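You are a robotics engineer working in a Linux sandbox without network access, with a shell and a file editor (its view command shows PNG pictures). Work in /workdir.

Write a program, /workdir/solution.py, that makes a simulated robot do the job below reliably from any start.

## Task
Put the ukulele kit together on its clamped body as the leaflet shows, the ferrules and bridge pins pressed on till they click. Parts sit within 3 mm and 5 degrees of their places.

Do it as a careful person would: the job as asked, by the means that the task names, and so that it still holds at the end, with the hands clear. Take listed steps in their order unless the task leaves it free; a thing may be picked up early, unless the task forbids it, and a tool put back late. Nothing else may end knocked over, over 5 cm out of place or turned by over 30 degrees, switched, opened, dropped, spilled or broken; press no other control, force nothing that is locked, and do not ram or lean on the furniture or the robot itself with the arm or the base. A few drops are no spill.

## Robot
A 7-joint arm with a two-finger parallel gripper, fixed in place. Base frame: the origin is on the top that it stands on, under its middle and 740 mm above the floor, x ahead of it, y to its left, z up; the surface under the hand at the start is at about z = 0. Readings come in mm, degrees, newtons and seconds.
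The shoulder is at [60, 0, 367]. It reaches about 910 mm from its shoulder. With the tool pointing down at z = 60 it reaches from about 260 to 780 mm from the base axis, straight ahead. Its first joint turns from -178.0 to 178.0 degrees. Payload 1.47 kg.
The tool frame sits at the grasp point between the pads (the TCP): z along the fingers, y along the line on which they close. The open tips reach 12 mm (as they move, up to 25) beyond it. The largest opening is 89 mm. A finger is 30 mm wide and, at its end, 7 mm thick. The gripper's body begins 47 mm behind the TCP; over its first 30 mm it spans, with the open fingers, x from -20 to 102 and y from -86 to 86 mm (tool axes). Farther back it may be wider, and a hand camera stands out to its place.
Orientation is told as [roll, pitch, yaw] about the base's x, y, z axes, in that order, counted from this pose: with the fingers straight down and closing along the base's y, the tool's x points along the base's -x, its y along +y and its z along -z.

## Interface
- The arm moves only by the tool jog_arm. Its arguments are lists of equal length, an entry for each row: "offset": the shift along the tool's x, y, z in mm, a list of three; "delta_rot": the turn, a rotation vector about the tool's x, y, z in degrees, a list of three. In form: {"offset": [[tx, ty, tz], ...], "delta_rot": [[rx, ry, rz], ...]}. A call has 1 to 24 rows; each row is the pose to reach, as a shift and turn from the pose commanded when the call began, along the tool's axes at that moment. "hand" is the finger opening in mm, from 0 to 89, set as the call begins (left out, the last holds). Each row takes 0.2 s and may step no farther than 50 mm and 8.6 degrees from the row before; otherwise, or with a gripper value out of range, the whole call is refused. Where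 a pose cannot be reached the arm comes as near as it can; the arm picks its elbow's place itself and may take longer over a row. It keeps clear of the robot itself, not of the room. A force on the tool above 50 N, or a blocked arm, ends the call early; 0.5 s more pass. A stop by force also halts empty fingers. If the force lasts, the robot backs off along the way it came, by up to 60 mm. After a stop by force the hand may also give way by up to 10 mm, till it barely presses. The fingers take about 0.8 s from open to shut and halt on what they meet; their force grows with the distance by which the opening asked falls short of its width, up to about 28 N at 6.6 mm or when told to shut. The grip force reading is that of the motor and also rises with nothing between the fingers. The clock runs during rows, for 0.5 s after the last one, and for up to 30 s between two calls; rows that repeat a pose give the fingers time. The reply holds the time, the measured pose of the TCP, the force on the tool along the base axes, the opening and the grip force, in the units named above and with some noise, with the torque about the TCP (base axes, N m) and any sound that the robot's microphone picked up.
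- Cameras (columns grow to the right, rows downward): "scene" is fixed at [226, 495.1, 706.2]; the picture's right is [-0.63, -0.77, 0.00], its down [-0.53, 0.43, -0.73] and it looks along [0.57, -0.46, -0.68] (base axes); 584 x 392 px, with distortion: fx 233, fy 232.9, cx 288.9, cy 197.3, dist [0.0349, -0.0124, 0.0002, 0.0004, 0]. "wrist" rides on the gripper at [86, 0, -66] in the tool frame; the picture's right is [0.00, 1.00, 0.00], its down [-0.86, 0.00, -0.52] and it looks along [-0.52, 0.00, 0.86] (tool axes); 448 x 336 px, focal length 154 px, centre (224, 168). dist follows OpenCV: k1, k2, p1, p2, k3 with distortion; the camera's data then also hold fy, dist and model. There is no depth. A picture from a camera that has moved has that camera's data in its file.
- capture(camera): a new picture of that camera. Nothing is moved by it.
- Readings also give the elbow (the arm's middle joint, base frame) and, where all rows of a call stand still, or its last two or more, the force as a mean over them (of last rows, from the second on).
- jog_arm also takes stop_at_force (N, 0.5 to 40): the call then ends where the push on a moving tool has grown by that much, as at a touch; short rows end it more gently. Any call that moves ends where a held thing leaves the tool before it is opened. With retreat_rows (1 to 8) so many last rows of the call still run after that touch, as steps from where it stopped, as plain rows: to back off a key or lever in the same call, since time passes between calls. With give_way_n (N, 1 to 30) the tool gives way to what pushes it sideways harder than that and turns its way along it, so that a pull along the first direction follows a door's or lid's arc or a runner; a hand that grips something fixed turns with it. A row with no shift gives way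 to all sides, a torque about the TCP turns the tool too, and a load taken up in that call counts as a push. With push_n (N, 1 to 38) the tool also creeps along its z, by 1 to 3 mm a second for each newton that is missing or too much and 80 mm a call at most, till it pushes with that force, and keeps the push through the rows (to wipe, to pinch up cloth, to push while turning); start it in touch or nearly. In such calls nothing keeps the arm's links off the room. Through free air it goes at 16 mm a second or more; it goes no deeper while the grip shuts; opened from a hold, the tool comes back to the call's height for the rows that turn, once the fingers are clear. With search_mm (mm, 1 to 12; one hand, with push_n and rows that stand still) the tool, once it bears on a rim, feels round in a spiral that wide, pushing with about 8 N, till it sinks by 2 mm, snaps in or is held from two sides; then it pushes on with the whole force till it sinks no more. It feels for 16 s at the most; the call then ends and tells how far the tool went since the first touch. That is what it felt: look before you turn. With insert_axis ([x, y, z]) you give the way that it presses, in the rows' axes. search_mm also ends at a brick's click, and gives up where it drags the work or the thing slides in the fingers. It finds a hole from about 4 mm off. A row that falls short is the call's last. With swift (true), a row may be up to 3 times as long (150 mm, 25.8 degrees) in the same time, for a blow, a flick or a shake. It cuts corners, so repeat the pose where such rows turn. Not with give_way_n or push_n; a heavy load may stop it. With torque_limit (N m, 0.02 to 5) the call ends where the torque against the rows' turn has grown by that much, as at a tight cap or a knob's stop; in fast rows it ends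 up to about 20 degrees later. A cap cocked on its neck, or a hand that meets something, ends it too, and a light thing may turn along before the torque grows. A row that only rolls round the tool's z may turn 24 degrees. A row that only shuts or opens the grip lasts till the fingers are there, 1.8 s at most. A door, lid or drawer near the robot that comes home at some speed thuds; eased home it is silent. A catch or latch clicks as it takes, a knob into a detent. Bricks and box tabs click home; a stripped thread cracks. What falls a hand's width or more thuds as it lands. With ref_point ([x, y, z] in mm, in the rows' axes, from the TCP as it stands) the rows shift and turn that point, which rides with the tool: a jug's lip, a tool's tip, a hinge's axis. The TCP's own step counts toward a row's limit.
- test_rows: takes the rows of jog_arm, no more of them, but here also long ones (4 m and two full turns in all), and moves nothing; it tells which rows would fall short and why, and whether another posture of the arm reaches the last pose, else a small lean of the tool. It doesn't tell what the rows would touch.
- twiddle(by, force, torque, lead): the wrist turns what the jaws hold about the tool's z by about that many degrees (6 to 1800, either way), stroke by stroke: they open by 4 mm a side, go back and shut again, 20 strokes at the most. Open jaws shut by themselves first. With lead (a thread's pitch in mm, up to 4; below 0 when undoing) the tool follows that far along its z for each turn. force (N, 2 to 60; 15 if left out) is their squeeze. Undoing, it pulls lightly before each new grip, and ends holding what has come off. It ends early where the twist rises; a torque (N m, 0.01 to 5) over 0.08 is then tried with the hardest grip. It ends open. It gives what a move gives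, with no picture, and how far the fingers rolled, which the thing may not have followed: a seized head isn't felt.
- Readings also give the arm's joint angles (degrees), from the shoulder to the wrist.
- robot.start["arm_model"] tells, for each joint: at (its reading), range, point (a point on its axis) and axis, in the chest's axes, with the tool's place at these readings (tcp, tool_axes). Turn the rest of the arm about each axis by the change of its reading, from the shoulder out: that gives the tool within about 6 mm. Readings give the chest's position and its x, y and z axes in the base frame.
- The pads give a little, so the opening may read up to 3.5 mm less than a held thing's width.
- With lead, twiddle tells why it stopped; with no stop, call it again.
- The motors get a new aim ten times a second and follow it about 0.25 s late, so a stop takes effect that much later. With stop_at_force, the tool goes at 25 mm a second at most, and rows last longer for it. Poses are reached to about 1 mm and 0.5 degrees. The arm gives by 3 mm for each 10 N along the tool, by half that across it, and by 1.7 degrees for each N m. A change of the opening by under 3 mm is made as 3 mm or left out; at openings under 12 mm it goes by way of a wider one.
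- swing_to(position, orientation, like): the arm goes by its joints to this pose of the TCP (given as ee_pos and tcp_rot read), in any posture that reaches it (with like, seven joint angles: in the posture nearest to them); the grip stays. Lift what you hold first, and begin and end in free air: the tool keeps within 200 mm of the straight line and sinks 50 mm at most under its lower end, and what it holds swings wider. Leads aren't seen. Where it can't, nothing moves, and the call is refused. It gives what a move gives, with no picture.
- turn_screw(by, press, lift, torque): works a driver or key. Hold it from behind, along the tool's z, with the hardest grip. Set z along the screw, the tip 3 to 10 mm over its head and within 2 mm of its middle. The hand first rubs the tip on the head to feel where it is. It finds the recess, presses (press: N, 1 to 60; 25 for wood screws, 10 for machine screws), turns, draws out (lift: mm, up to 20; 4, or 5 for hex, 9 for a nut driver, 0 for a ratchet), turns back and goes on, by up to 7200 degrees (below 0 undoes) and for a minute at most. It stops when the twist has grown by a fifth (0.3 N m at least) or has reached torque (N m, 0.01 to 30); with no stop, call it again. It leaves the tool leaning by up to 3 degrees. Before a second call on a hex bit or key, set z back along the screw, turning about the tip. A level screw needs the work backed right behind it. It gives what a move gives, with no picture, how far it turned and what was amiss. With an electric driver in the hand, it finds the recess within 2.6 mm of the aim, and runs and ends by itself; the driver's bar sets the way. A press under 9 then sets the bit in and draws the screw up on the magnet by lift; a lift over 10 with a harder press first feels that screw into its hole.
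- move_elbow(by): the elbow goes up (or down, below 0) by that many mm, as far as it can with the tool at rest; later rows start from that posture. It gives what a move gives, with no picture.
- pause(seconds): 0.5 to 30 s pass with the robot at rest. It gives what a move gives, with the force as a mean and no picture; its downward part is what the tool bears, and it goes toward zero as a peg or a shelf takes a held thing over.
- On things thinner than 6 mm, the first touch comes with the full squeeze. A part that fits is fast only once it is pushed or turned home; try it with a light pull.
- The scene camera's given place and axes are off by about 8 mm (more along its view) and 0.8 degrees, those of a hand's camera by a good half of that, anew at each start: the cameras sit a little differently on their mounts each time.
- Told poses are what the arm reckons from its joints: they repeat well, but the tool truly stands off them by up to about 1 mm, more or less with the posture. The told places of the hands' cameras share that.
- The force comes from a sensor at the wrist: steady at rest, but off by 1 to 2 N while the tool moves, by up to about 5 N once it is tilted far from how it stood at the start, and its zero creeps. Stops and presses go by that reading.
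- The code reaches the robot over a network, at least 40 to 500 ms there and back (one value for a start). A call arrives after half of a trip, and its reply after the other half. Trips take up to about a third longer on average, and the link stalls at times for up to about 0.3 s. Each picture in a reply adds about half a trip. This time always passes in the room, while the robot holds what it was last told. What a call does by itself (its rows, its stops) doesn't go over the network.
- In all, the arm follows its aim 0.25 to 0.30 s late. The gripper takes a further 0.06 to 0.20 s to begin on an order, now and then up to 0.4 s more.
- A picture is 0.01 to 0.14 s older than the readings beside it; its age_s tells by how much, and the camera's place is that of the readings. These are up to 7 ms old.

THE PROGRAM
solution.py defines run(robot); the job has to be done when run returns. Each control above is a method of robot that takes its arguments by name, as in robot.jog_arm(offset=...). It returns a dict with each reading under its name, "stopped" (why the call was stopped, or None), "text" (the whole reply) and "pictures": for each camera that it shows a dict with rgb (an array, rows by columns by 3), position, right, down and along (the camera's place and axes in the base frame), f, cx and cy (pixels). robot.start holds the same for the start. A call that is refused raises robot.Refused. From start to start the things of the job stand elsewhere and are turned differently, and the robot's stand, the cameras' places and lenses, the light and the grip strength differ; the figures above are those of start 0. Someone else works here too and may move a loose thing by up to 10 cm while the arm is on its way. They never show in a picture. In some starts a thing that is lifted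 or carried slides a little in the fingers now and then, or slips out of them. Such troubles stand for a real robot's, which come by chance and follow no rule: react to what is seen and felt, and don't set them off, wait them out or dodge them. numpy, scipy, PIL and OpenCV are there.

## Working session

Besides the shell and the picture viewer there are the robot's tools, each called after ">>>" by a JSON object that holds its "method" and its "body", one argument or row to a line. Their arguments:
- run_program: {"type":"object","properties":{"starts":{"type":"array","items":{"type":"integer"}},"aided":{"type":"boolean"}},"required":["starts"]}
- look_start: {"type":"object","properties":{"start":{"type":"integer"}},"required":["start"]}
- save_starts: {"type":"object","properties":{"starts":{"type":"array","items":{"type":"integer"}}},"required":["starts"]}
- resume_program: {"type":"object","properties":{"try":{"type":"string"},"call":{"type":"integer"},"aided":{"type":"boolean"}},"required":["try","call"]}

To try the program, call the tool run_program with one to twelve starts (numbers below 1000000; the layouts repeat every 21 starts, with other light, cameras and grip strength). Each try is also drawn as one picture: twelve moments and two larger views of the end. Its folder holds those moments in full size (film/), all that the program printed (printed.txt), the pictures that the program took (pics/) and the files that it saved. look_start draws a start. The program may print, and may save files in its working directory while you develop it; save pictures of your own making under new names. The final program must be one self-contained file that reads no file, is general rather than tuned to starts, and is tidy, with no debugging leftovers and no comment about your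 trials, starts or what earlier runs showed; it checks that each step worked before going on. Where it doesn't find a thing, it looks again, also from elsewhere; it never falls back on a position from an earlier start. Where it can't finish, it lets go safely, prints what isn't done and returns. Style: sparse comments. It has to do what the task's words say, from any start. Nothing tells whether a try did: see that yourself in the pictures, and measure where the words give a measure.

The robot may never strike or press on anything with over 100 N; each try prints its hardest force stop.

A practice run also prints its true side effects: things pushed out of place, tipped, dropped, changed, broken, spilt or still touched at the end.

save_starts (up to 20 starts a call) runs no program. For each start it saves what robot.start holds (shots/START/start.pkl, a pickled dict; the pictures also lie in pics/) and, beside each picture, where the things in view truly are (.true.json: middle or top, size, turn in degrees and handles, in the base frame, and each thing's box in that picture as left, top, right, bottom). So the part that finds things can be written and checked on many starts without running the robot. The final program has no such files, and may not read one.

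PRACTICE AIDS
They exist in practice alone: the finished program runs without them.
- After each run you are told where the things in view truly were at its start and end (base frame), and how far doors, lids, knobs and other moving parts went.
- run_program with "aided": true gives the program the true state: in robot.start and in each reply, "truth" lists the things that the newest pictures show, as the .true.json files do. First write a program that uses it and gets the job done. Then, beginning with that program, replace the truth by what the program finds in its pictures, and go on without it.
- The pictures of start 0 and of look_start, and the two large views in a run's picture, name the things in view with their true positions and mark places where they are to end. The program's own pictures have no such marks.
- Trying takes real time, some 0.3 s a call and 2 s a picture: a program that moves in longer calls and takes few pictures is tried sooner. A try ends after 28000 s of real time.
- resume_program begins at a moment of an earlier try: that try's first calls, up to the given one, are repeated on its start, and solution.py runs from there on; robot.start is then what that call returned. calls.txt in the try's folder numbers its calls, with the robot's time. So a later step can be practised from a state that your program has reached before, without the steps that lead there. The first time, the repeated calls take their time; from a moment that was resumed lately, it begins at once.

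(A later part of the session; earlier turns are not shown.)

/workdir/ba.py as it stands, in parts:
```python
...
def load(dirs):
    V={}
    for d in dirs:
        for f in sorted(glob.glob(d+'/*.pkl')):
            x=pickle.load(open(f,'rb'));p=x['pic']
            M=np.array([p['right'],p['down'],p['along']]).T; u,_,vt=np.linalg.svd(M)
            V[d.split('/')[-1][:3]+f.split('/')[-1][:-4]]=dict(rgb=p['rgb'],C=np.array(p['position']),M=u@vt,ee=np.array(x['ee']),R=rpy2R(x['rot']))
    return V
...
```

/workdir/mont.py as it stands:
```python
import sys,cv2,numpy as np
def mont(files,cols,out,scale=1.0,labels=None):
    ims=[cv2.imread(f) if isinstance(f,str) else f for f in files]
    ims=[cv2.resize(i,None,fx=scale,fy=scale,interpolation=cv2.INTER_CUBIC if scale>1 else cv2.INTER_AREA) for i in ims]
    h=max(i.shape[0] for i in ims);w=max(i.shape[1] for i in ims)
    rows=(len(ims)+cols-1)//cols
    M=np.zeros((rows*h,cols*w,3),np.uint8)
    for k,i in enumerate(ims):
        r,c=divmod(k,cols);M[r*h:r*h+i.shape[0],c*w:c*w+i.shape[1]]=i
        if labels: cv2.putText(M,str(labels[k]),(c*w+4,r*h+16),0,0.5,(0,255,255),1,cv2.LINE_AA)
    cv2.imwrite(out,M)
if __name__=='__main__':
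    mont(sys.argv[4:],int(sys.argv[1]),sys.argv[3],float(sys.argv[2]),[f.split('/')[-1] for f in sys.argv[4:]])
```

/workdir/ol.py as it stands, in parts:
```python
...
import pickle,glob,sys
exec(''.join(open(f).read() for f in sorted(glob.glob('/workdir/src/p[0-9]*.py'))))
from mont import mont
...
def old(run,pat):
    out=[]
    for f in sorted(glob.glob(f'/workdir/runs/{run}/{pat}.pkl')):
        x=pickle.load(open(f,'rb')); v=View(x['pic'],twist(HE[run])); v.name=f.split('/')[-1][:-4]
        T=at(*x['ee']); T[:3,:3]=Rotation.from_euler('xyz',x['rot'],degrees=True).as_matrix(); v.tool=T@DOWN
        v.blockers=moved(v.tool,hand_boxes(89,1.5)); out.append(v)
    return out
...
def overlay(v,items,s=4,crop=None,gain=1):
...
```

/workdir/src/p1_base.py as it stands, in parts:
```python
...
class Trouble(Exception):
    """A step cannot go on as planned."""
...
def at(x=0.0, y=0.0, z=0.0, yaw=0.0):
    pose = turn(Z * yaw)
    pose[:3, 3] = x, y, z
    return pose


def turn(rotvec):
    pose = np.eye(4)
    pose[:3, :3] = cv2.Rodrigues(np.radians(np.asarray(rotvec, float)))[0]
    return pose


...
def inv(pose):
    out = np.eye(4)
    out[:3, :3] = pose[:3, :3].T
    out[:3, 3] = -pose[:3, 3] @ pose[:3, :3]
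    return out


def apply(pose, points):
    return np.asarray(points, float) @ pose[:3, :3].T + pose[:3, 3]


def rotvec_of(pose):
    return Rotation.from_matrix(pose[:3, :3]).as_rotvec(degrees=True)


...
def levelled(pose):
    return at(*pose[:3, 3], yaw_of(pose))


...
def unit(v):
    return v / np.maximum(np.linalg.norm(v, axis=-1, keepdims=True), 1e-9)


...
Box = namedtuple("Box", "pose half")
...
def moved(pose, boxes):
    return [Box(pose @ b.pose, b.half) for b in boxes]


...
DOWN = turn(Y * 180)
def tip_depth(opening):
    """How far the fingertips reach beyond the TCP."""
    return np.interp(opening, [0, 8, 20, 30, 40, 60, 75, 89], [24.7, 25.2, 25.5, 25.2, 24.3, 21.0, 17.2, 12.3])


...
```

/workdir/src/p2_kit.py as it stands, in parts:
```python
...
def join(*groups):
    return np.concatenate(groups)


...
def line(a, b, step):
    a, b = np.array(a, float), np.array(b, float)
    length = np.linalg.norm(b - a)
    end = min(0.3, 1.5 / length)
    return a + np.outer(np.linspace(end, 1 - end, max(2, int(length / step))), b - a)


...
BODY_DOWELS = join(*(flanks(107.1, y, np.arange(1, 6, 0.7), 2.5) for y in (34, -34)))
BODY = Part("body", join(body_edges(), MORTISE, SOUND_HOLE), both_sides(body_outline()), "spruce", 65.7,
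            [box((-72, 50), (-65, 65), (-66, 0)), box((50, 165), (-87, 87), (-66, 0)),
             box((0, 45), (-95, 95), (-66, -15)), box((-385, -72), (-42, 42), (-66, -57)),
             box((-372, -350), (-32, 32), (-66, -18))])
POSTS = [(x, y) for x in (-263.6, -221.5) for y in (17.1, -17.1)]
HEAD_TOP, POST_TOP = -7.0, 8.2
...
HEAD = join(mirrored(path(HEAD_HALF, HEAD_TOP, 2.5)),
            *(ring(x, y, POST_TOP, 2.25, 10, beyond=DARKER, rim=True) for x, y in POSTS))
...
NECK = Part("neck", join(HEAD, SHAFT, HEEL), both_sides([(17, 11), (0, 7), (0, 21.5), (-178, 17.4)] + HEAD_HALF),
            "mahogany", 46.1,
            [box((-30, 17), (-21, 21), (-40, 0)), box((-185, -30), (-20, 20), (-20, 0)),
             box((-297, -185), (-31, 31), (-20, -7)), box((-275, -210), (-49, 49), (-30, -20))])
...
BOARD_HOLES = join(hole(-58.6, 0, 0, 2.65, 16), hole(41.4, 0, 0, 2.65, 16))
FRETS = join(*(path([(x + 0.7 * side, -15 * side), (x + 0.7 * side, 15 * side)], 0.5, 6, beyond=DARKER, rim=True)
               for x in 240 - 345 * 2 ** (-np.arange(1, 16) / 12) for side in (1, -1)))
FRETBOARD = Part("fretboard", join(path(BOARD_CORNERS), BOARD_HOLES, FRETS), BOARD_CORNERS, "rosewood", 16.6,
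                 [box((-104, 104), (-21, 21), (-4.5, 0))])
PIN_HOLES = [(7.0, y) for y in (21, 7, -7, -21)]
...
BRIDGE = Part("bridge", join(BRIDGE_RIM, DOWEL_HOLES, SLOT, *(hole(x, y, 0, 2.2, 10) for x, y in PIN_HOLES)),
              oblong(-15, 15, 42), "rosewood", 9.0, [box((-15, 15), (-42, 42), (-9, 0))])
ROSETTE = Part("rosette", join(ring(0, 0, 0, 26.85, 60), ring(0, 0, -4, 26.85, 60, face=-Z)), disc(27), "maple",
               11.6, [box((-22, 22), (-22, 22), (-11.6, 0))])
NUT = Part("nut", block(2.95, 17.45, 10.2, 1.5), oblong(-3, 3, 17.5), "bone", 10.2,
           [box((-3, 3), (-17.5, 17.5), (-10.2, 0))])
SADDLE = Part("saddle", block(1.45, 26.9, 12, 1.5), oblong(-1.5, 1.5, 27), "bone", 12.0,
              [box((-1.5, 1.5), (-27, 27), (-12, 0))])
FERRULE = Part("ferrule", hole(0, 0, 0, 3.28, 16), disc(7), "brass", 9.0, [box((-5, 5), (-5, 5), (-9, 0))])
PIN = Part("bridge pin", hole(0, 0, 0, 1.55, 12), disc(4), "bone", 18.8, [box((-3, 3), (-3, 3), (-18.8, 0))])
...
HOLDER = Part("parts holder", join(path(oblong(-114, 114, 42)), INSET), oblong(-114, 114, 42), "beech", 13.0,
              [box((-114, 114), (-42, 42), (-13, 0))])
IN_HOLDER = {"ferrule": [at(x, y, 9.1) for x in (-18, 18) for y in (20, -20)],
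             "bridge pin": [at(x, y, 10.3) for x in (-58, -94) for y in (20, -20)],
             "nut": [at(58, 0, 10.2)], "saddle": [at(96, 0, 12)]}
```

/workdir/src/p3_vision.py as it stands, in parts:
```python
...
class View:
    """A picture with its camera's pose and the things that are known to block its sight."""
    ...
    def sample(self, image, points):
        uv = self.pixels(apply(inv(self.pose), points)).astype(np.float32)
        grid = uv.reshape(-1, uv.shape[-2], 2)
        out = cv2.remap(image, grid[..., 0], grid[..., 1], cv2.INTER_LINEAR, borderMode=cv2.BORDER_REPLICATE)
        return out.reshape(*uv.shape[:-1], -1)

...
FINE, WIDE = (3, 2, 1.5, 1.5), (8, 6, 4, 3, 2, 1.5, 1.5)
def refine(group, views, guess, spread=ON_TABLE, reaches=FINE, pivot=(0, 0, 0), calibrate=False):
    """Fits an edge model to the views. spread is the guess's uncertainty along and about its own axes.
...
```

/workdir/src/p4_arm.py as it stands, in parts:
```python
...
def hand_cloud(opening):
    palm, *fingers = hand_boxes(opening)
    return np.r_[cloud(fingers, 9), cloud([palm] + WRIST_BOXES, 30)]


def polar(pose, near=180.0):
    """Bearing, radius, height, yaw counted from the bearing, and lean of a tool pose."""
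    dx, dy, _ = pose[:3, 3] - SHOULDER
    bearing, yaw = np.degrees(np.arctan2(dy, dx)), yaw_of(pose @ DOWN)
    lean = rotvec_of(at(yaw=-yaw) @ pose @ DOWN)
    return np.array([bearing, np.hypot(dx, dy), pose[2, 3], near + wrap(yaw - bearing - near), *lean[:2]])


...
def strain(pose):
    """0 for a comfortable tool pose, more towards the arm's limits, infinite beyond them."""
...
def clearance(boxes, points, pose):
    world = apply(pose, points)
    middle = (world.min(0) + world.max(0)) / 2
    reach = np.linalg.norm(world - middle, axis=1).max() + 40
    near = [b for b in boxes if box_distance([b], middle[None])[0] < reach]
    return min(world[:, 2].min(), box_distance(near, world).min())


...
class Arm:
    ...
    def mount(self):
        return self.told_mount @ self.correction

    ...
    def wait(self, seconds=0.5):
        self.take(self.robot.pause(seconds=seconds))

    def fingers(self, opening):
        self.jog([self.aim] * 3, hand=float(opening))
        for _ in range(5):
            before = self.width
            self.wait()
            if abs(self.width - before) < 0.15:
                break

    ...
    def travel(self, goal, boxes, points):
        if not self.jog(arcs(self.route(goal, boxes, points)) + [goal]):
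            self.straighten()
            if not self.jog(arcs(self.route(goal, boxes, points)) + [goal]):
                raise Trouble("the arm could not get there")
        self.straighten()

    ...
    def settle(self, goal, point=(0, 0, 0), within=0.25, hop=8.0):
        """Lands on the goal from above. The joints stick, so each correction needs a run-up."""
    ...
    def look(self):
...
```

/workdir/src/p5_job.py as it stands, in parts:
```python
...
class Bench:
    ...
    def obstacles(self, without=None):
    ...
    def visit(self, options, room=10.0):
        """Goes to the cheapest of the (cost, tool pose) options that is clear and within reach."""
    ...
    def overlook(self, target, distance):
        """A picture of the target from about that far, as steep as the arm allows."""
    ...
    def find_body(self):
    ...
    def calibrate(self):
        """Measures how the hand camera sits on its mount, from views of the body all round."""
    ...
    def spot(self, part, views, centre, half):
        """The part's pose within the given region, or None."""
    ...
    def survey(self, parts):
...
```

```bash
cd /workdir && sed -i 's/15 \* side)\], 0.5, 6, beyond/15 * side)], 0.9, 6, beyond/; s/for x in 240 - 345/for x in 240.5 - 345/' src/p2_kit.py
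cat >> src/p3_vision.py <<'E'


def carving_angle(view, pose):
    """How far the rosette's twelve petals are turned from the pose's x axis."""
    radii, angles = np.arange(8, 19.5, 0.5), np.radians(np.arange(0, 360, 2.0))
    points = radii[:, None, None] * np.c_[np.cos(angles), np.sin(angles), 0 * angles]
    grey = view.sample(view.rgb.mean(2), apply(pose, points))[..., 0]
    wave = np.cos(2 * np.pi * (radii - 10.7) / 7.5) @ grey @ np.exp(12j * angles)
    return np.degrees(np.angle(wave)) / 12
E
cat > src/p2b_steps.py <<'E'


# ---------------------------------------------------------------- the leaflet's steps

# The pads meet the part at x, y and reach depth below its top. The camera is on the side of yaw,
# and the pads' middle lies aside of the part in that direction.
Grip = namedtuple("Grip", "x y depth yaw width aside cost", defaults=(0, 0))
# The part is the same again after a turn of symmetry. Its seat is told in the frame of its base,
# where the socket's edges show it. It meets the base at entry above the seat. peek is the tool's
# shift that bares the socket, and presses are the grips with which the fingertips push it home.
Step = namedtuple("Step", "name part symmetry grips base seat socket entry peek presses clicks")


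def both_ways(x, y, depth, yaw, width, cost=0):
    return [Grip(x, y, depth, yaw + half, width, 0, cost) for half in (0, 180)]


def leaflet():
    all_round = range(0, 360, 30)
    steps = [Step("neck", NECK, 360, [Grip(-75, 0, 14, 0, 39.5), Grip(-75, 0, 14, 180, 39.5, 0, 4)],
                  "body", at(-72.6), BODY.edges, 40, (0, 45), both_ways(-10, 0, 0, 0, 10), False)]
    for k, (x, y) in enumerate(POSTS):
        steps.append(Step(f"ferrule {k + 1}", FERRULE, 15, [Grip(0, 0, 6.5, yaw, 12) for yaw in all_round],
                          "neck", at(x, y, HEAD_TOP + 9), HEAD, POST_TOP - HEAD_TOP, (-60, 0),
                          [Grip(0, 0, 0, yaw, 8) for yaw in all_round], True))
    steps += [
        Step("fretboard", FRETBOARD, 360, both_ways(-8.6, 0, 3.7, 0, 39.5), "neck", at(-67.7, 0, 4.5), NECK.edges,
             4.5, (0, 45), both_ways(-8.6, 0, -1.2, 0, 10), False),
        Step("nut", NUT, 180, both_ways(0, 0, 4.5, 90, 5.9), "neck", at(-175.6, 0, 10.2), NECK.edges, 4.5, (-60, 0),
             both_ways(0, 0, 0, 0, 0), False),
        Step("rosette", ROSETTE, 30, both_ways(0, 0, 3.3, 0, 53.7), "body", at(0, 0, 4), BODY.edges, 7.6, (-70, 0),
             both_ways(0, 0, 0, 0, 10), False),
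        Step("bridge", BRIDGE, 360, both_ways(0, 0, 7.5, 90, 30) + both_ways(0, 0, 7.5, 0, 84, 3), "body",
             at(107.1, 0, 9), join(BODY.edges, BODY_DOWELS), 8, (0, 40), both_ways(0, 0, 0, 90, 10), False)]
    for k, (x, y) in enumerate(PIN_HOLES):
        grips = [Grip(0, 0, 7.5, 90, 8, -9), Grip(0, 0, 7.5, 270, 8, 9)]
        steps.append(Step(f"bridge pin {k + 1}", PIN, 15, grips, "bridge", at(x, y, 10.3), BRIDGE.edges, 8.5, (-60, 0),
                          [grip._replace(depth=0, width=0) for grip in grips], True))
    steps.append(Step("saddle", SADDLE, 180, [Grip(0, 0, 5, 0, 53.8, -5), Grip(0, 0, 5, 180, 53.8, 5)], "bridge",
                      at(-7.47, 0, 6), BRIDGE.edges, 6, (-60, 0), both_ways(-3, 0, 0, 90, 0), False))
    return steps


def tool_for(grip, lean=0.0):
    """The tool's pose in the part's frame. Leaning, the pads take it near their lower corner."""
    tool = at(yaw=grip.yaw + 180) @ turn(Y * lean) @ DOWN
    tip = tip_depth(grip.width)
    along = -grip.aside if grip.aside else -np.clip(0.6 * lean, -9, 9)
    tool[:3, 3] = np.array([grip.x, grip.y, 0]) - apply(tool, (along, 0, tip))
    tool[2, 3] -= grip.depth + apply(tool, [(15, 0, tip), (-15, 0, tip)])[:, 2].min()
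    return tool
E
cat > src/p6_job.py <<'E'


def sideways(tool, x, y, z=0.0):
    """The tool pose shifted level along its own x and y, and up."""
    along_y = unit(tool[:3, 1] * (1, 1, 0))
    return at(*(x * np.cross(Z, along_y) + y * along_y + z * Z)) @ tool


class Job(Bench):
    def find(self, part):
        for distance in (240, 330):
            centre = apply(self.where[part.name][1], middle_of(part))
            view = self.overlook(centre, distance + np.ptp(part.outline, axis=0).max() / 5)
            pose = view and self.spot(part, [view], centre, (130, 130))
            if pose is not None:
                if part is ROSETTE:
                    pose = pose @ at(yaw=carving_angle(view, pose))
                self.where[part.name] = part, pose
                return view, pose
        raise Trouble(f"the {part.name} was not found")

    def seat(self, step):
        return (self.body if step.base == "body" else self.where[step.base][1]) @ step.seat

    def choose(self, step, pose, source):
        options = []
        seat = self.seat(step)
        for grip, lean in itertools.product(step.grips, (0, 8, -8, 16, -16, 24, -24, 32, -32)):
            tool = tool_for(grip, lean)
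            for spin in range(0, 360, step.symmetry):
                pick = pose @ at(yaw=spin) @ tool
                cost = (grip.cost + abs(lean) / 6 + strain(pick) + strain(seat @ tool) + strain(sideways(pick, -60, 0, 30)).clip(0, 2) / 4
                        + abs(polar(pick)[3] - polar(seat @ tool)[3]) / 400 + 0.3 * (spin == step.symmetry == 180))
                options.append((cost, grip, tool, spin, lean))
        boxes = self.obstacles(source)
        for cost, grip, tool, spin, lean in sorted(options, key=lambda option: option[0])[:40]:
            pick = pose @ at(yaw=spin) @ tool
            if cost < np.inf and clearance(boxes, hand_cloud(opening_for(grip)), at(z=3) @ pick) > 2.5:
                note("choose", step.name, round(cost, 2), grip, spin, lean, polar(pick), polar(seat @ tool))  #DEV
                return grip, tool, pose @ at(yaw=spin)
        raise Trouble(f"the {step.name} cannot be reached")

    def pick(self, step, slot):
        arm, part = self.arm, step.part
        arm.fingers(89)
        source = HOLDER if part.name in IN_HOLDER else part
        _, base = self.find(source)
        inside = IN_HOLDER[part.name][slot] if source is HOLDER else np.eye(4)
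        grip, tool, pose = self.choose(step, base @ inside, source.name)
        inside = inv(base) @ pose
        hover = at(z=grip.depth + 14) @ pose @ tool
        shift = apply(hover, arm.mount[:3, 3]) - apply(pose, (grip.x, grip.y, 0))
        back = -np.linalg.norm(shift[:2]) * (0.4 if part in (NECK, FRETBOARD) else 0.9)
        views = []
        if self.visit([(k, sideways(hover, back * share, 0, rise)) for k, (share, rise) in
                       enumerate(itertools.product((1, 0.5, 0), (15, 50, 90)))], 8):
            views.append(self.look())
        arm.fingers(opening_for(grip))
        self.travel(hover)
        views.append(self.look())
        fit = refine(source.edges, views, base, (3, 3, 0.7, 0.1, 0.1, 2), (4,) + FINE, pivot=inside[:3, 3])
        note("source", fit.share, fit.count, fit.doubt, delta(base, fit.pose), fit.pose[:3, 3]); keep(step.name + "_src", views, source=fit.pose, pose=fit.pose @ inside)  #DEV
        pose = fit.pose @ inside
        if source is HOLDER:
            fit = refine(part.edges, views, pose, (1, 1, 0.1, 0.1, 0.1, 0.1 if step.symmetry < 180 else 1))
            note("item", fit.share, fit.count, fit.doubt, delta(pose, fit.pose))  #DEV
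            pose = fit.pose
        goal = levelled(pose) @ tool
        arm.settle(at(z=grip.depth + 4) @ goal, within=0.4, hop=6)
        if not arm.line(at(*(arm.aim[:3, 3] - arm.pose[:3, 3])) @ goal, 2.5, stop_at_force=5):
            raise Trouble(f"the fingers met something on the way to the {step.name}")
        arm.wait()
        note("at", delta(goal, arm.pose), arm.force)  #DEV
        open_at = arm.pose
        arm.fingers(0)
        note("closed", arm.width, arm.reading["gripper_force"], arm.force, delta(open_at, arm.pose))  #DEV
        held = inv(arm.pose) @ pose
        view = self.look()
        fit = self.in_hand(part, view, held)
        keep(step.name + "_closed", [view], held=held, fit=fit)  #DEV
        arm.shift((0, 0, 25), 3)
        arm.wait()
        note("lifted", arm.width, arm.force, arm.reading["torque"])  #DEV
        self.where.pop(part.name, None)
        self.load = moved(held, part.boxes)
        return grip, held

    def in_hand(self, part, view, held):
        pivot = inv(held)[:3, 3] * (1, 1, 0)
        long = part in (NECK, FRETBOARD, BRIDGE)
        spread = (1.5, 1.5, 0.25, 0.5, 0.5, 1) if long else (1.5, 1.5, 0.1, 0.1, 0.1, 1 if part in (NUT, SADDLE) else 0.01)
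        fit = refine(part.edges, [view], view.tool @ held, spread, pivot=pivot)
        out = inv(view.tool) @ fit.pose
        note("in hand", round(fit.share, 2), fit.count, fit.doubt, delta(held, out), "at", out[:3, 3])  #DEV
        return out

    def insert(self, step, grip, held):
        arm, part = self.arm, step.part
        base = self.seat(step) @ inv(step.seat)
        hover = at(z=step.entry + 12) @ self.seat(step) @ inv(held)
        views = []
        x, y = step.peek
        if self.visit([(k, sideways(hover, x * share, y * side, rise)) for k, (share, rise, side) in
                       enumerate(itertools.product((1, 0.5), (5, 30), (1, -1)))], 6):
            views.append(self.look())
        self.travel(hover)
        views.append(self.look())
        held = self.in_hand(part, views[-1], held)
        for view in views:
            view.blockers += moved(view.tool @ held, [Box(b.pose, b.half + 2) for b in part.boxes])
        fit = refine(step.socket, views, base, (2, 2, 0.7, 0.1, 0.1, 0.3), pivot=step.seat[:3, 3])
        note("socket", round(fit.share, 2), fit.count, fit.doubt, delta(base @ step.seat, fit.pose @ step.seat)); keep(step.name + "_sock", views, held=held, base=fit.pose)  #DEV
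        seat = fit.pose @ step.seat
        goal = seat @ inv(held)
        arm.settle(at(z=step.entry + 2.5) @ goal, held[:3, 3])
        note("settled", delta(at(z=step.entry + 2.5) @ seat, arm.pose @ held), arm.force)  #DEV
        for limit in (4, 8, 14):
            left = (arm.pose @ held)[2, 3] - seat[2, 3]
            arm.shift((0, 0, -left - 2 - limit / 3), 1.5 if left > 20 else 1, stop_at_force=limit)
            note("down", limit, delta(seat, arm.pose @ held), arm.force, arm.reading["torque"], arm.reading["stopped"], arm.heard)  #DEV
        view = self.look()
        self.in_hand(part, view, held); keep(step.name + "_down", [view], held=held, seat=seat)  #DEV
        arm.fingers(min(89, max(arm.width + 8, 14)))
        self.load = []
        arm.shift((0, 0, 30), 5)
        self.where[step.name] = part, seat
        return seat

    def press(self, step, seat):
        arm = self.arm
        arm.fingers(step.presses[0].width)
        options = [(0, at(z=12) @ seat @ tool_for(grip)) for grip in step.presses]
        if not self.visit(options, 1):
            raise Trouble("no way to press")
        for limit in (3, 10, 20, 30)[:4 if step.clicks else 2]:
            arm.shift((0, 0, -16), 1, stop_at_force=limit)
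            note("press", limit, round(arm.pose[2, 3] - tip_depth(arm.width) - seat[2, 3], 2), arm.force, arm.heard)  #DEV
        note(arm.reading["text"])  #DEV
        arm.shift((0, 0, 40), 10)
        arm.fingers(89)
        view = self.look()
        fit = refine(step.part.edges, [view], seat, (2, 2, 0.1, 0.1, 0.1, 1))
        note("seated", fit.share, delta(seat, fit.pose)); keep(step.name + "_done", [view], seat=seat)  #DEV


def opening_for(grip):
    return min(89.0, grip.width + 14)


def middle_of(part):
    return np.r_[(np.min(part.outline, 0) + np.max(part.outline, 0)) / 2, 0]


def run(robot):
    job = Job(robot)
    job.find_body()
    job.arm.shift([0, 0, max(0, 330 - job.arm.pose[2, 3])])
    job.calibrate()
    job.survey([NECK, FRETBOARD, BRIDGE, ROSETTE, HOLDER])
    for step in leaflet():
        if ONLY and step.name not in ONLY: continue  #DEV
        note("=====", step.name, job.arm.reading["time_s"])  #DEV
        slot = int(step.name[-1]) - 1 if step.name[-1].isdigit() else 0
        grip, held = job.pick(step, slot)
        seat = job.insert(step, grip, held)
        job.press(step, seat)
E
cat > dev_tail.py <<'E'


import pickle, time
np.set_printoptions(suppress=True, precision=2, linewidth=220, floatmode="fixed")
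_kept = [0]
def note(*a):
    print(*[round(float(x), 2) if isinstance(x, (float, np.floating)) else x for x in a], flush=True)
def delta(a, b):
    d = inv(a) @ b
    return np.r_[d[:3, 3], rotvec_of(d)]
def keep(name, views, **more):
    out = []
    for v in views:
        d = {k: x for k, x in v.__dict__.items() if k not in ("light", "rgb", "blockers")}
        d["rgb"] = v.rgb.astype(np.uint8); d["blockers"] = [tuple(b) for b in v.blockers]
        out.append(d)
    _kept[0] += 1
    pickle.dump(dict(views=out, **more), open(f"k{_kept[0]:03d}_{name.replace(' ', '')}.pkl", "wb"))
E
cat > build.sh <<'E'
cd /workdir
FILES="src/p1_base.py src/p2_kit.py src/p2b_steps.py src/p3_vision.py src/p4_arm.py src/p5_job.py src/p6_job.py"
if [ "$1" = final ]; then cat $FILES | grep -v '#DEV' > solution.py
else cat $FILES dev_tail.py > solution.py; echo "ONLY = [${1}]" >> solution.py; fi
python3 -m py_compile solution.py && wc -l solution.py
E
cat >> ol.py <<'E'
def kept(run,name,k=-1):
    f=sorted(glob.glob(f'/workdir/runs/{run}/k*_{name}.pkl'))[k]; d=pickle.load(open(f,'rb')); vs=[]
    for x in d['views']:
        v=View.__new__(View); v.__dict__.update(x); v.rgb=v.rgb.astype(np.float32); v.light=(v.rgb/255)**2.2; v.blockers=[Box(*b) for b in v.blockers]; vs.append(v)
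    d['views']=vs; return d
def delta(a,b):
    d=inv(a)@b; return np.r_[d[:3,3],rotvec_of(d)]
def note(*a): print(*a)
def keep(*a,**k): pass
E
sed -i "s#exec(''.join(open(f).read() for f in sorted(glob.glob('/workdir/src/p\[0-9\]\*.py'))))#exec(''.join(open('/workdir/src/'+f+'.py').read() for f in 'p1_base p2_kit p2b_steps p3_vision p4_arm p5_job p6_job'.split()))#" ol.py
sed -i 's/strain(sideways(pick, -60, 0, 30)).clip(0, 2) \/ 4/min(strain(sideways(pick, -60, 0, 30)), 2) \/ 4/; s/part in (NECK, FRETBOARD, BRIDGE)/part.name in ("neck", "fretboard", "bridge")/; s/part in (NECK, FRETBOARD)/part.name in ("neck", "fretboard")/; s/part in (NUT, SADDLE)/part.name in ("nut", "saddle")/' src/p6_job.py
sh build.sh '"neck","ferrule 1"'; python3 -c "import ol"
```

```text
1116 solution.py
```

>>> {"method": "run_program", "body": {
  "starts": [3]
}}

```text
start 3: the program crashed; ended at 93 s after 69 calls; force stops 2, the hardest at 53 N; side effects: kit neck is still touched; picture: runs/009_start3/film.png
truly, at the start (base frame, mm): ukulele neck middle [365.0, 373.0, 31.0], turned -89.0 degrees; fretboard middle [189.0, 250.0, 15.0], turned -94.0 degrees; bridge middle [51.0, 444.0, 5.0], turned -18.0 degrees; carved rosette middle [143.0, 438.0, 6.0], turned -57.0 degrees; bone nut middle [425.0, -268.0, 18.0], turned -25.0 degrees; bone saddle middle [459.0, -284.0, 19.0], turned -25.0 degrees; brass ferrule middle [364.0, -218.0, 18.0], turned -115.0 degrees; brass ferrule middle [347.0, -254.0, 18.0], turned -115.0 degrees; brass ferrule middle [397.0, -233.0, 18.0], turned -115.0 degrees; brass ferrule middle [380.0, -269.0, 18.0], turned -115.0 degrees; leaflet middle [585.0, 216.0, 133.0], turned -85.0 degrees; neck rest middle [365.0, 370.0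, 14.0], turned -89.0 degrees
truly, at the end (base frame, mm): ukulele neck middle [282.0, 257.0, 72.0], turned -91.0 degrees; fretboard middle [189.0, 250.0, 15.0], turned -94.0 degrees; bridge middle [51.0, 444.0, 5.0], turned -18.0 degrees; carved rosette middle [143.0, 438.0, 6.0], turned -57.0 degrees; fretboard rest middle [189.0, 252.0, 6.0], turned -94.0 degrees; neck rest middle [365.0, 370.0, 14.0], turned -89.0 degrees; leaflet middle [585.0, 216.0, 133.0], turned -85.0 degrees; parts holder middle [372.0, -244.0, 8.0], turned -115.0 degrees
===== neck 38.8
choose neck 0.1 Grip(x=-75, y=0, depth=14, yaw=0, width=39.5, aside=0, cost=0) 0 0 [ 45.24 434.78  56.65  45.96   0.00  -0.01] [ 41.69 294.60  75.91  48.36  -0.02   0.01]
source 0.94 527 [0.13 0.13 0.17 0.09 0.05 0.04] [-0.18 -0.18 -0.23 -0.00 -0.05 -0.08] [367.51 233.94  46.07]
at [ 0.42  0.25  0.12 -0.10  0.10 -0.28] [-0.20 -0.10  0.10]
closed 40.2 27.5 [ 0.00 -0.20  0.30] [-0.10 -0.00 -0.10 -0.00 -0.00  0.30]
in hand 0.97 134 [0.05 0.05 0.11 0.40 0.11 0.03] [ 0.28 -0.37  0.07  0.13  0.02 -0.06] at [74.94  0.07 10.38]
lifted 40.2 [-0.30  0.10 -1.40] [-0.1, -0.04, -0.02]
in hand 0.61 145 [0.06 0.06 0.14 0.44 0.16 0.04] [ 0.08  0.47  3.16  0.31 -2.10  1.33] at [74.75 -0.77  7.30]
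socket 1.0 68 [0.17 0.21 0.22 0.10 0.10 0.17] [-0.02  0.16  0.25  0.02 -0.02  0.01]
settled [ 0.12  0.02  0.32 -0.01 -0.20  0.09] [-0.40  0.00 -1.30]
down 4 [ 0.12  0.64 32.59 -0.01 -0.10  0.09] [0.30 0.30 0.00] [-0.05, -0.05, 0.02] stopped in row 9: the force on the tool changed by as much as was asked; the commanded pose now lies on the row's line, as far along as the tool got []
down 8 [ 0.12  0.64 32.59 -0.01 -0.10  0.09] [-0.40  0.20  0.60] [0.05, -0.05, -0.05] stopped in row 4: the force on the tool changed by as much as was asked; the commanded pose now lies on the row's line, as far along as the tool got []
down 14 [ 0.24  0.54 32.72 -0.01 -0.20  0.09] [-0.60 -0.10  1.20] [-0.09, -0.03, -0.06] stopped in row 5: the force on the tool changed by as much as was asked; the commanded pose now lies on the row's line, as far along as the tool got []
in hand 0.61 160 [0.06 0.06 0.12 0.43 0.13 0.04] [ 2.12  0.54  3.10  0.17 -2.12  0.35] at [76.74 -1.34  4.12]
Traceback (most recent call last):
  File "solution.py", line 1097, in run
    job.press(step, seat)
    ~~~~~~~~~^^^^^^^^^^^^
  File "solution.py", line 1065, in press
    raise Trouble("no way to press")
<run_path>.Trouble: no way to press
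```

View /workdir/runs/009_start3/film.png

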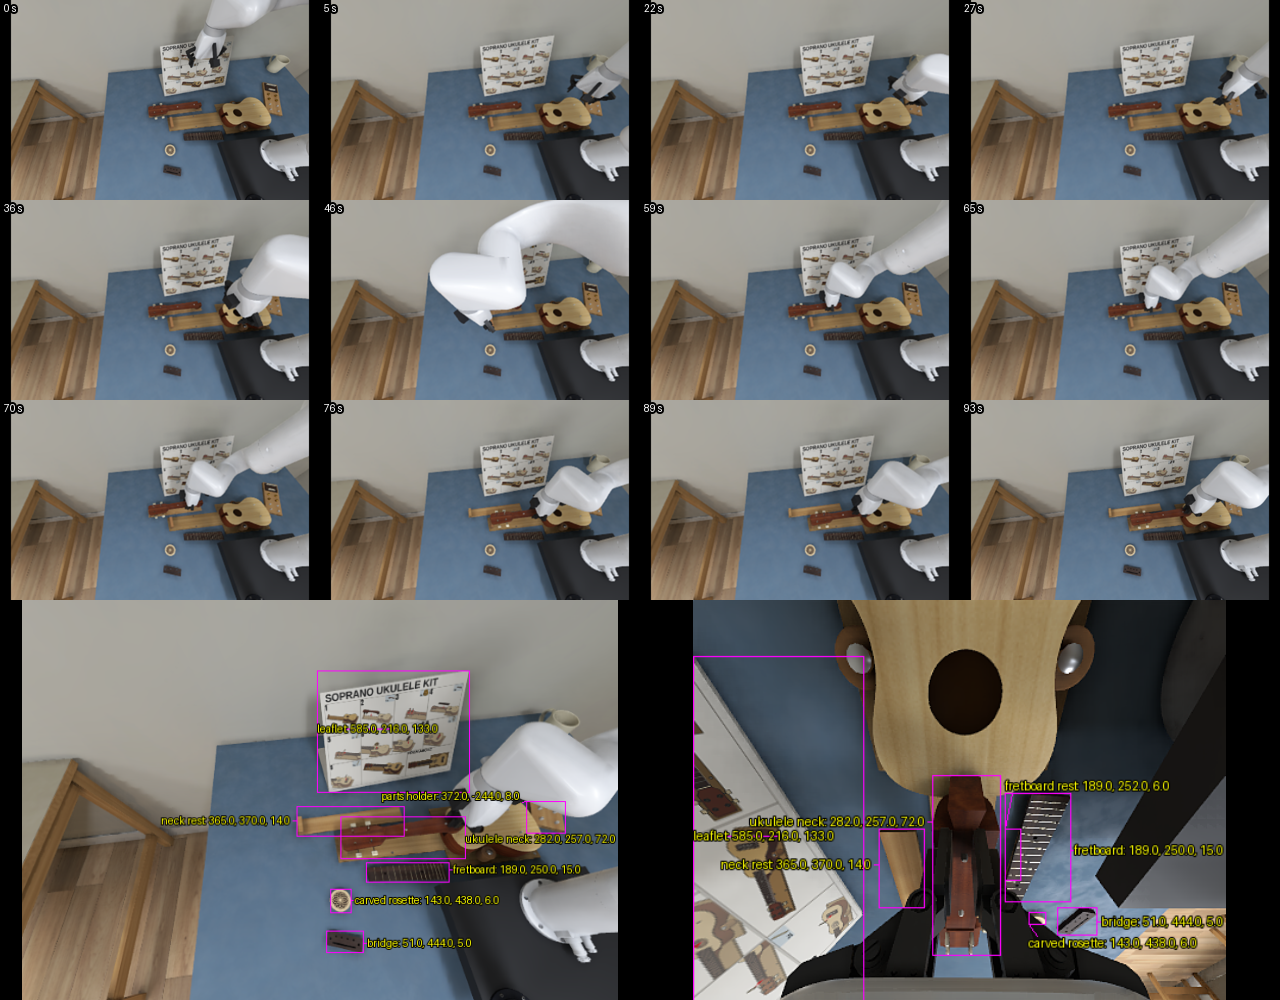

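```bash
cd /workdir && tail -22 runs/009_start3/calls.txt | cut -c1-330; cat > t2.py <<'E'
from ol import *
r='009_start3'
a=kept(r,'neck_closed'); b=kept(r,'neck_sock'); c=kept(r,'neck_down')
ims=[overlay(a['views'][0],[(NECK.edges,a['views'][0].tool@a['fit'])],2)]+[overlay(v,[(BODY.edges,b['base'])],2) for v in b['views']]+[overlay(c['views'][0],[(NECK.edges,c['views'][0].tool@a['fit'])],2)]
mont(ims,2,'v/a.png',0.8)
E
python3 t2.py
```

```text
48 65.8 s capture
49 68.5 s jog_arm
50 69.8 s pause
51 70.0 s test_rows
52 72.5 s jog_arm
53 72.6 s capture
54 74.3 s jog_arm
55 74.6 s capture
56 76.4 s jog_arm
57 79.0 s jog_arm
58 80.3 s jog_arm
59 82.1 s jog_arm
60 82.2 s capture
61 83.8 s jog_arm
62 85.0 s pause
63 86.9 s jog_arm
64 88.7 s jog_arm
65 89.8 s pause
66 90.0 s test_rows
67 91.5 s jog_arm
68 92.8 s jog_arm
69 92.9 s test_rows
```

View /workdir/v/a.png

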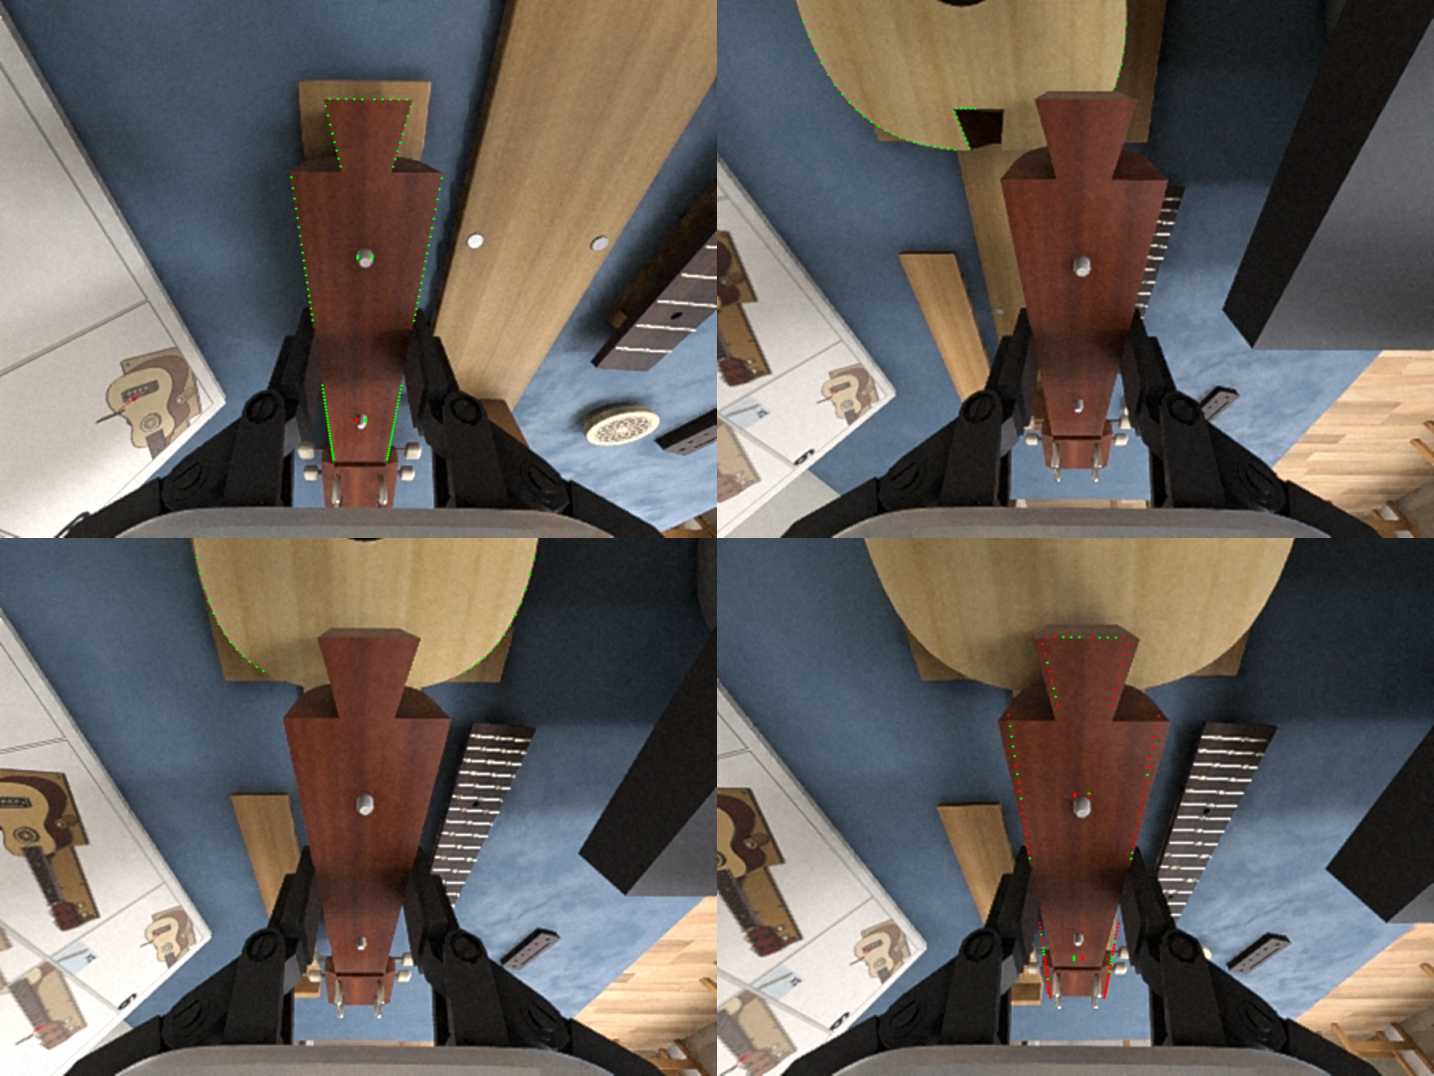

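```bash
cd /workdir && cat > exp1.py <<'E'

def run(robot):
    job = Job(robot); arm=job.arm
    job.find_body()
    job.arm.shift([0, 0, max(0, 330 - job.arm.pose[2, 3])])
    job.calibrate()
    job.survey([NECK])
    st=leaflet()[0]
    for x,d,w in ((-140,14,37),(-115,14,38),(-95,14,39),(-95,24,39),(-40,22,41),(-16,28,42)):
        note("=====",x,d)
        step=st._replace(grips=[Grip(x,0,d,0,w)])
        grip,held=job.pick(step,0)
        for k in range(2):
            v=arm.look(); piv=inv(held)[:3,3]*(1,1,0)
            fits=[refine(NECK.edges,[v],v.tool@held@at(*piv)@turn(Y*p)@at(*-piv),(1.5,1.5,1,1,2,1),pivot=piv) for p in (0,-3,-6,-9,3)]
            f=max(fits,key=lambda f:f.share); note(f.share,delta(v.tool@held@at(*piv),f.pose@at(*piv)),arm.reading["torque"]); arm.wait(3)
        keep("hang",[v],held=held)
        arm.shift((0,0,-24.5),2); arm.fingers(70); job.load=[]; job.where["neck"]=NECK,arm.pose@held; arm.shift((0,0,60))
E
sh build.sh; cat exp1.py >> solution.py; cat > t2.py <<'E'
from ol import *
ims=[cv2.resize(v.rgb[:,:,::-1].astype(np.uint8)[60:230,110:340],None,fx=2.5,fy=2.5,interpolation=cv2.INTER_CUBIC) for v in old('006_start18','heel_o*')+old('006_start18','mid_o*')]
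ims=[(255*(i/255.)**.7).astype(np.uint8) for i in ims]
mont(ims,3,'v/a.png',0.8)
E
python3 t2.py
```

```text
1116 solution.py
```

>>> {"method": "run_program", "body": {
  "starts": [3]
}}

```text
start 3: the program ran to its end; ended at 296 s after 201 calls; force stops 0; side effects: none; picture: runs/010_start3/film.png
truly, at the start (base frame, mm): ukulele neck middle [365.0, 373.0, 31.0], turned -89.0 degrees; fretboard middle [189.0, 250.0, 15.0], turned -94.0 degrees; bridge middle [51.0, 444.0, 5.0], turned -18.0 degrees; carved rosette middle [143.0, 438.0, 6.0], turned -57.0 degrees; bone nut middle [425.0, -268.0, 18.0], turned -25.0 degrees; bone saddle middle [459.0, -284.0, 19.0], turned -25.0 degrees; brass ferrule middle [364.0, -218.0, 18.0], turned -115.0 degrees; brass ferrule middle [347.0, -254.0, 18.0], turned -115.0 degrees; brass ferrule middle [397.0, -233.0, 18.0], turned -115.0 degrees; brass ferrule middle [380.0, -269.0, 18.0], turned -115.0 degrees; leaflet middle [585.0, 216.0, 133.0], turned -85.0 degrees; neck rest middle [365.0, 370.0, 14.0], turned -89.0 degrees
truly, at the end (base frame, mm): ukulele neck middle [364.0, 372.0, 31.0], turned -89.0 degrees; fretboard middle [189.0, 250.0, 15.0], turned -94.0 degrees; bridge middle [51.0, 444.0, 5.0], turned -18.0 degrees; carved rosette middle [143.0, 438.0, 6.0], turned -57.0 degrees; bone nut middle [425.0, -268.0, 18.0], turned -25.0 degrees; bone saddle middle [459.0, -284.0, 19.0], turned -25.0 degrees; brass ferrule middle [364.0, -218.0, 18.0], turned -115.0 degrees; brass ferrule middle [347.0, -254.0, 18.0], turned -115.0 degrees; brass ferrule middle [397.0, -233.0, 18.0], turned -115.0 degrees; brass ferrule middle [380.0, -269.0, 18.0], turned -115.0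 degrees; neck rest middle [365.0, 370.0, 14.0], turned -89.0 degrees; fretboard rest middle [189.0, 252.0, 6.0], turned -94.0 degrees; leaflet middle [585.0, 216.0, 133.0], turned -85.0 degrees
 27.6 [ 0.00 -0.20  0.60] [-0.10 -0.10 -0.10  0.10 -0.00  0.20]
in hand 0.95 149 [0.04 0.05 0.10 0.35 0.09 0.03] [-0.07  0.40  0.05  0.09  0.07  0.06] at [95.12 -0.10  9.93]
lifted 39.4 [-0.30 -0.20 -1.20] [-0.03, -0.05, -0.01]
0.96 [-0.08  0.31  0.20  0.52 -0.15  0.08] [-0.03, -0.05, -0.01]
0.97 [-0.07  0.30  0.18  0.64 -0.26  0.08] [-0.04, -0.05, -0.01]
===== -95 24
choose neck 0.2 Grip(x=-95, y=0, depth=24, yaw=0, width=39, aside=0, cost=0) 0 0 [ 47.06 449.32  46.41  44.24  -0.00  -0.05] [ 44.47 308.17  66.05  45.62  -0.00   0.01]
source 0.95 532 [0.16 0.13 0.17 0.09 0.05 0.04] [-0.13 -0.52  0.01  0.02 -0.07 -0.12] [367.72 234.08  45.95]
at [ 0.16 -0.03  0.34 -0.10  0.10 -0.23] [-0.20 -0.20  0.40]
closed 38.6 27.9 [-0.20 -0.10  0.30] [-0.00  0.10  0.00 -0.00 -0.00  0.20]
in hand 0.97 128 [0.03 0.05 0.10 0.32 0.09 0.03] [ 0.15  0.14  0.07 -0.07  0.04  0.06] at [94.99 -0.17  0.15]
lifted 38.6 [ 0.00  0.10 -1.30] [-0.07, 0.0, -0.01]
0.98 [ 0.12  0.05  0.22  0.41 -0.04  0.06] [-0.07, 0.0, -0.01]
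0.95 [ 0.13  0.03  0.16  0.59 -0.16  0.07] [-0.04, 0.02, -0.01]
===== -40 22
choose neck 0.04 Grip(x=-40, y=0, depth=22, yaw=0, width=41, aside=0, cost=0) 0 0 [ 41.65 411.70  48.33  49.56   0.01   0.01] [ 36.18 272.55  67.80  53.91  -0.00   0.01]
source 0.96 464 [0.17 0.13 0.19 0.09 0.06 0.04] [-0.03 -0.37 -0.39  0.01  0.03 -0.09] [368.08 233.66  45.82]
at [ 0.05 -0.00 -0.45  0.00  0.30 -0.07] [-0.10 -0.20  0.50]
closed 41.3 27.6 [0.00 0.00 0.40] [0.00 0.00 0.00 0.00 0.00 0.00]
in hand 0.99 79 [0.36 0.05 0.14 0.42 0.16 0.05] [-0.04  0.17  0.16 -0.02 -0.14  0.10] at [39.90 -0.12  2.63]
lifted 41.3 [-0.30 -0.20 -1.00] [-0.07, -0.03, 0.0]
0.96 [ 0.08  0.10 -1.00  0.20 -5.43  0.20] [-0.07, -0.03, 0.0]
0.93 [ 0.35  0.11 -0.93  0.03 -5.60  0.20] [-0.05, -0.02, -0.01]
===== -16 28
choose neck 0.01 Grip(x=-16, y=0, depth=28, yaw=0, width=42, aside=0, cost=0) 0 0 [ 39.04 396.42  42.17  52.29   0.00   0.00] [ 31.89 259.14  61.64  58.20  -0.00   0.01]
source 0.95 394 [0.33 0.14 0.22 0.10 0.07 0.04] [ 0.54 -0.24 -0.20  0.01  0.05 -0.07] [368.05 233.14  46.00]
at [-0.05 -0.41 -0.23 -0.10  0.10 -0.14] [-0.10 -0.20  0.40]
closed 42.5 28.0 [0.30 0.10 0.50] [ 0.00 -0.10 -0.10  0.00  0.00  0.00]
in hand 0.96 53 [0.58 0.06 0.22 0.47 0.28 0.08] [-0.27  0.65  0.02  0.16 -0.13  0.17] at [15.79 -0.10 -3.69]
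lifted 42.5 [-0.30 -0.40 -1.10] [-0.09, -0.04, -0.02]
0.97 [-0.43  0.56 -1.00  0.11 -4.92  0.33] [-0.09, -0.04, -0.02]
0.93 [-0.09  0.54 -0.84  0.21 -5.06  0.36] [-0.04, -0.05, -0.01]
```

View /workdir/v/a.png

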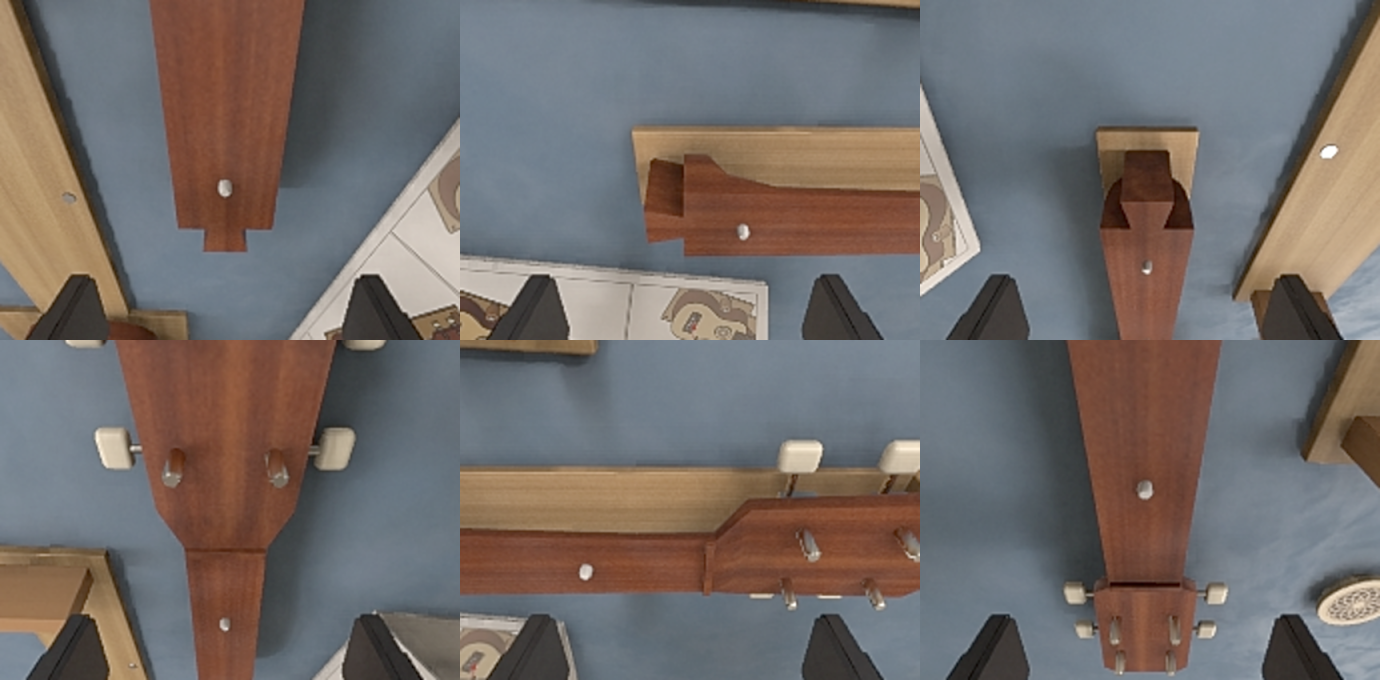

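```bash
cd /workdir && head -30 runs/010_start3/printed.txt | cut -c1-200
```

```text
===== -140 14
choose neck 1.06 Grip(x=-140, y=0, depth=14, yaw=0, width=37, aside=0, cost=0) 0 0 [ 50.81 482.02  56.43  40.39   0.00  -0.04] [ 49.88 341.16  76.22  40.21  -0.00   0.01]
source 0.95 484 [0.31 0.14 0.19 0.09 0.05 0.04] [-0.17  0.03  0.35 -0.05 -0.04 -0.03] [367.56 233.80  46.11]
at [ 0.17 -0.30 -0.02  0.00  0.00  0.07] [-0.30 -0.10  0.10]
closed 37.1 27.5 [-0.10  0.10  0.50] [-0.10 -0.00 -0.10  0.00  0.00  0.00]
in hand 0.94 111 [0.60 0.06 0.13 0.32 0.08 0.03] [ 0.31  0.30  0.15 -0.24  0.00 -0.05] at [140.24  -0.17  10.54]
lifted 37.1 [-0.20  0.00 -1.40] [0.01, -0.03, -0.02]
0.96 [ 0.38  0.47  0.23 -0.30 -0.07 -0.03] [0.01, -0.03, -0.02]
0.96 [ 0.71  0.44  0.30 -0.09 -0.08 -0.02] [0.0, -0.02, -0.02]
===== -115 14
choose neck 0.56 Grip(x=-115, y=0, depth=14, yaw=0, width=38, aside=0, cost=0) 0 0 [ 48.80 463.60  56.53  42.50   0.01  -0.02] [ 47.01 322.48  76.13  43.08  -0.00   0.01]
source 0.95 530 [0.16 0.13 0.17 0.09 0.05 0.04] [ 0.15 -0.22 -0.13  0.00  0.01 -0.12] [367.74 233.72  45.89]
at [ 0.29  0.47 -0.43  0.00  0.20 -0.12] [-0.10 -0.20  0.20]
closed 38.2 28.1 [-0.20 -0.40  0.60] [-0.10 -0.10 -0.10  0.00  0.00 -0.10]
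in hand 0.95 129 [0.09 0.07 0.11 0.41 0.09 0.03] [-0.72 -0.12  0.43  0.03 -0.05  0.05] at [114.06   0.19  10.98]
lifted 38.2 [-0.20 -0.10 -1.40] [-0.01, -0.06, 0.0]
0.94 [-0.37 -0.15  0.40 -0.23 -0.14  0.05] [-0.01, -0.06, 0.0]
0.93 [-0.35 -0.14  0.36 -0.34 -0.20  0.04] [-0.01, -0.06, 0.0]
===== -95 14
choose neck 0.21 Grip(x=-95, y=0, depth=14, yaw=0, width=39, aside=0, cost=0) 0 0 [ 47.10 449.13  56.48  44.14  -0.01  -0.00] [ 44.47 308.17  76.05  45.62  -0.00   0.01]
source 0.96 534 [0.16 0.13 0.17 0.09 0.05 0.04] [-0.09 -0.09  0.03  0.01 -0.01 -0.10] [367.70 234.13  46.12]
at [-0.08 -0.11  0.51 -0.10  0.00 -0.25] [-0.30 -0.20  0.40]
closed 39.4 27.6 [ 0.00 -0.20  0.60] [-0.10 -0.10 -0.10  0.10 -0.00  0.20]
in hand 0.95 149 [0.04 0.05 0.10 0.35 0.09 0.03] [-0.07  0.40  0.05  0.09  0.07  0.06] at [95.12 -0.10  9.93]
lifted 39.4 [-0.30 -0.20 -1.20] [-0.03, -0.05, -0.01]
0.96 [-0.08  0.31  0.20  0.52 -0.15  0.08] [-0.03, -0.05, -0.01]
0.97 [-0.07  0.30  0.18  0.64 -0.26  0.08] [-0.04, -0.05, -0.01]
===== -95 24
choose neck 0.2 Grip(x=-95, y=0, depth=24, yaw=0, width=39, aside=0, cost=0) 0 0 [ 47.06 449.32  46.41  44.24  -0.00  -0.05] [ 44.47 308.17  66.05  45.62  -0.00   0.01]
source 0.95 532 [0.16 0.13 0.17 0.09 0.05 0.04] [-0.13 -0.52  0.01  0.02 -0.07 -0.12] [367.72 234.08  45.95]
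```

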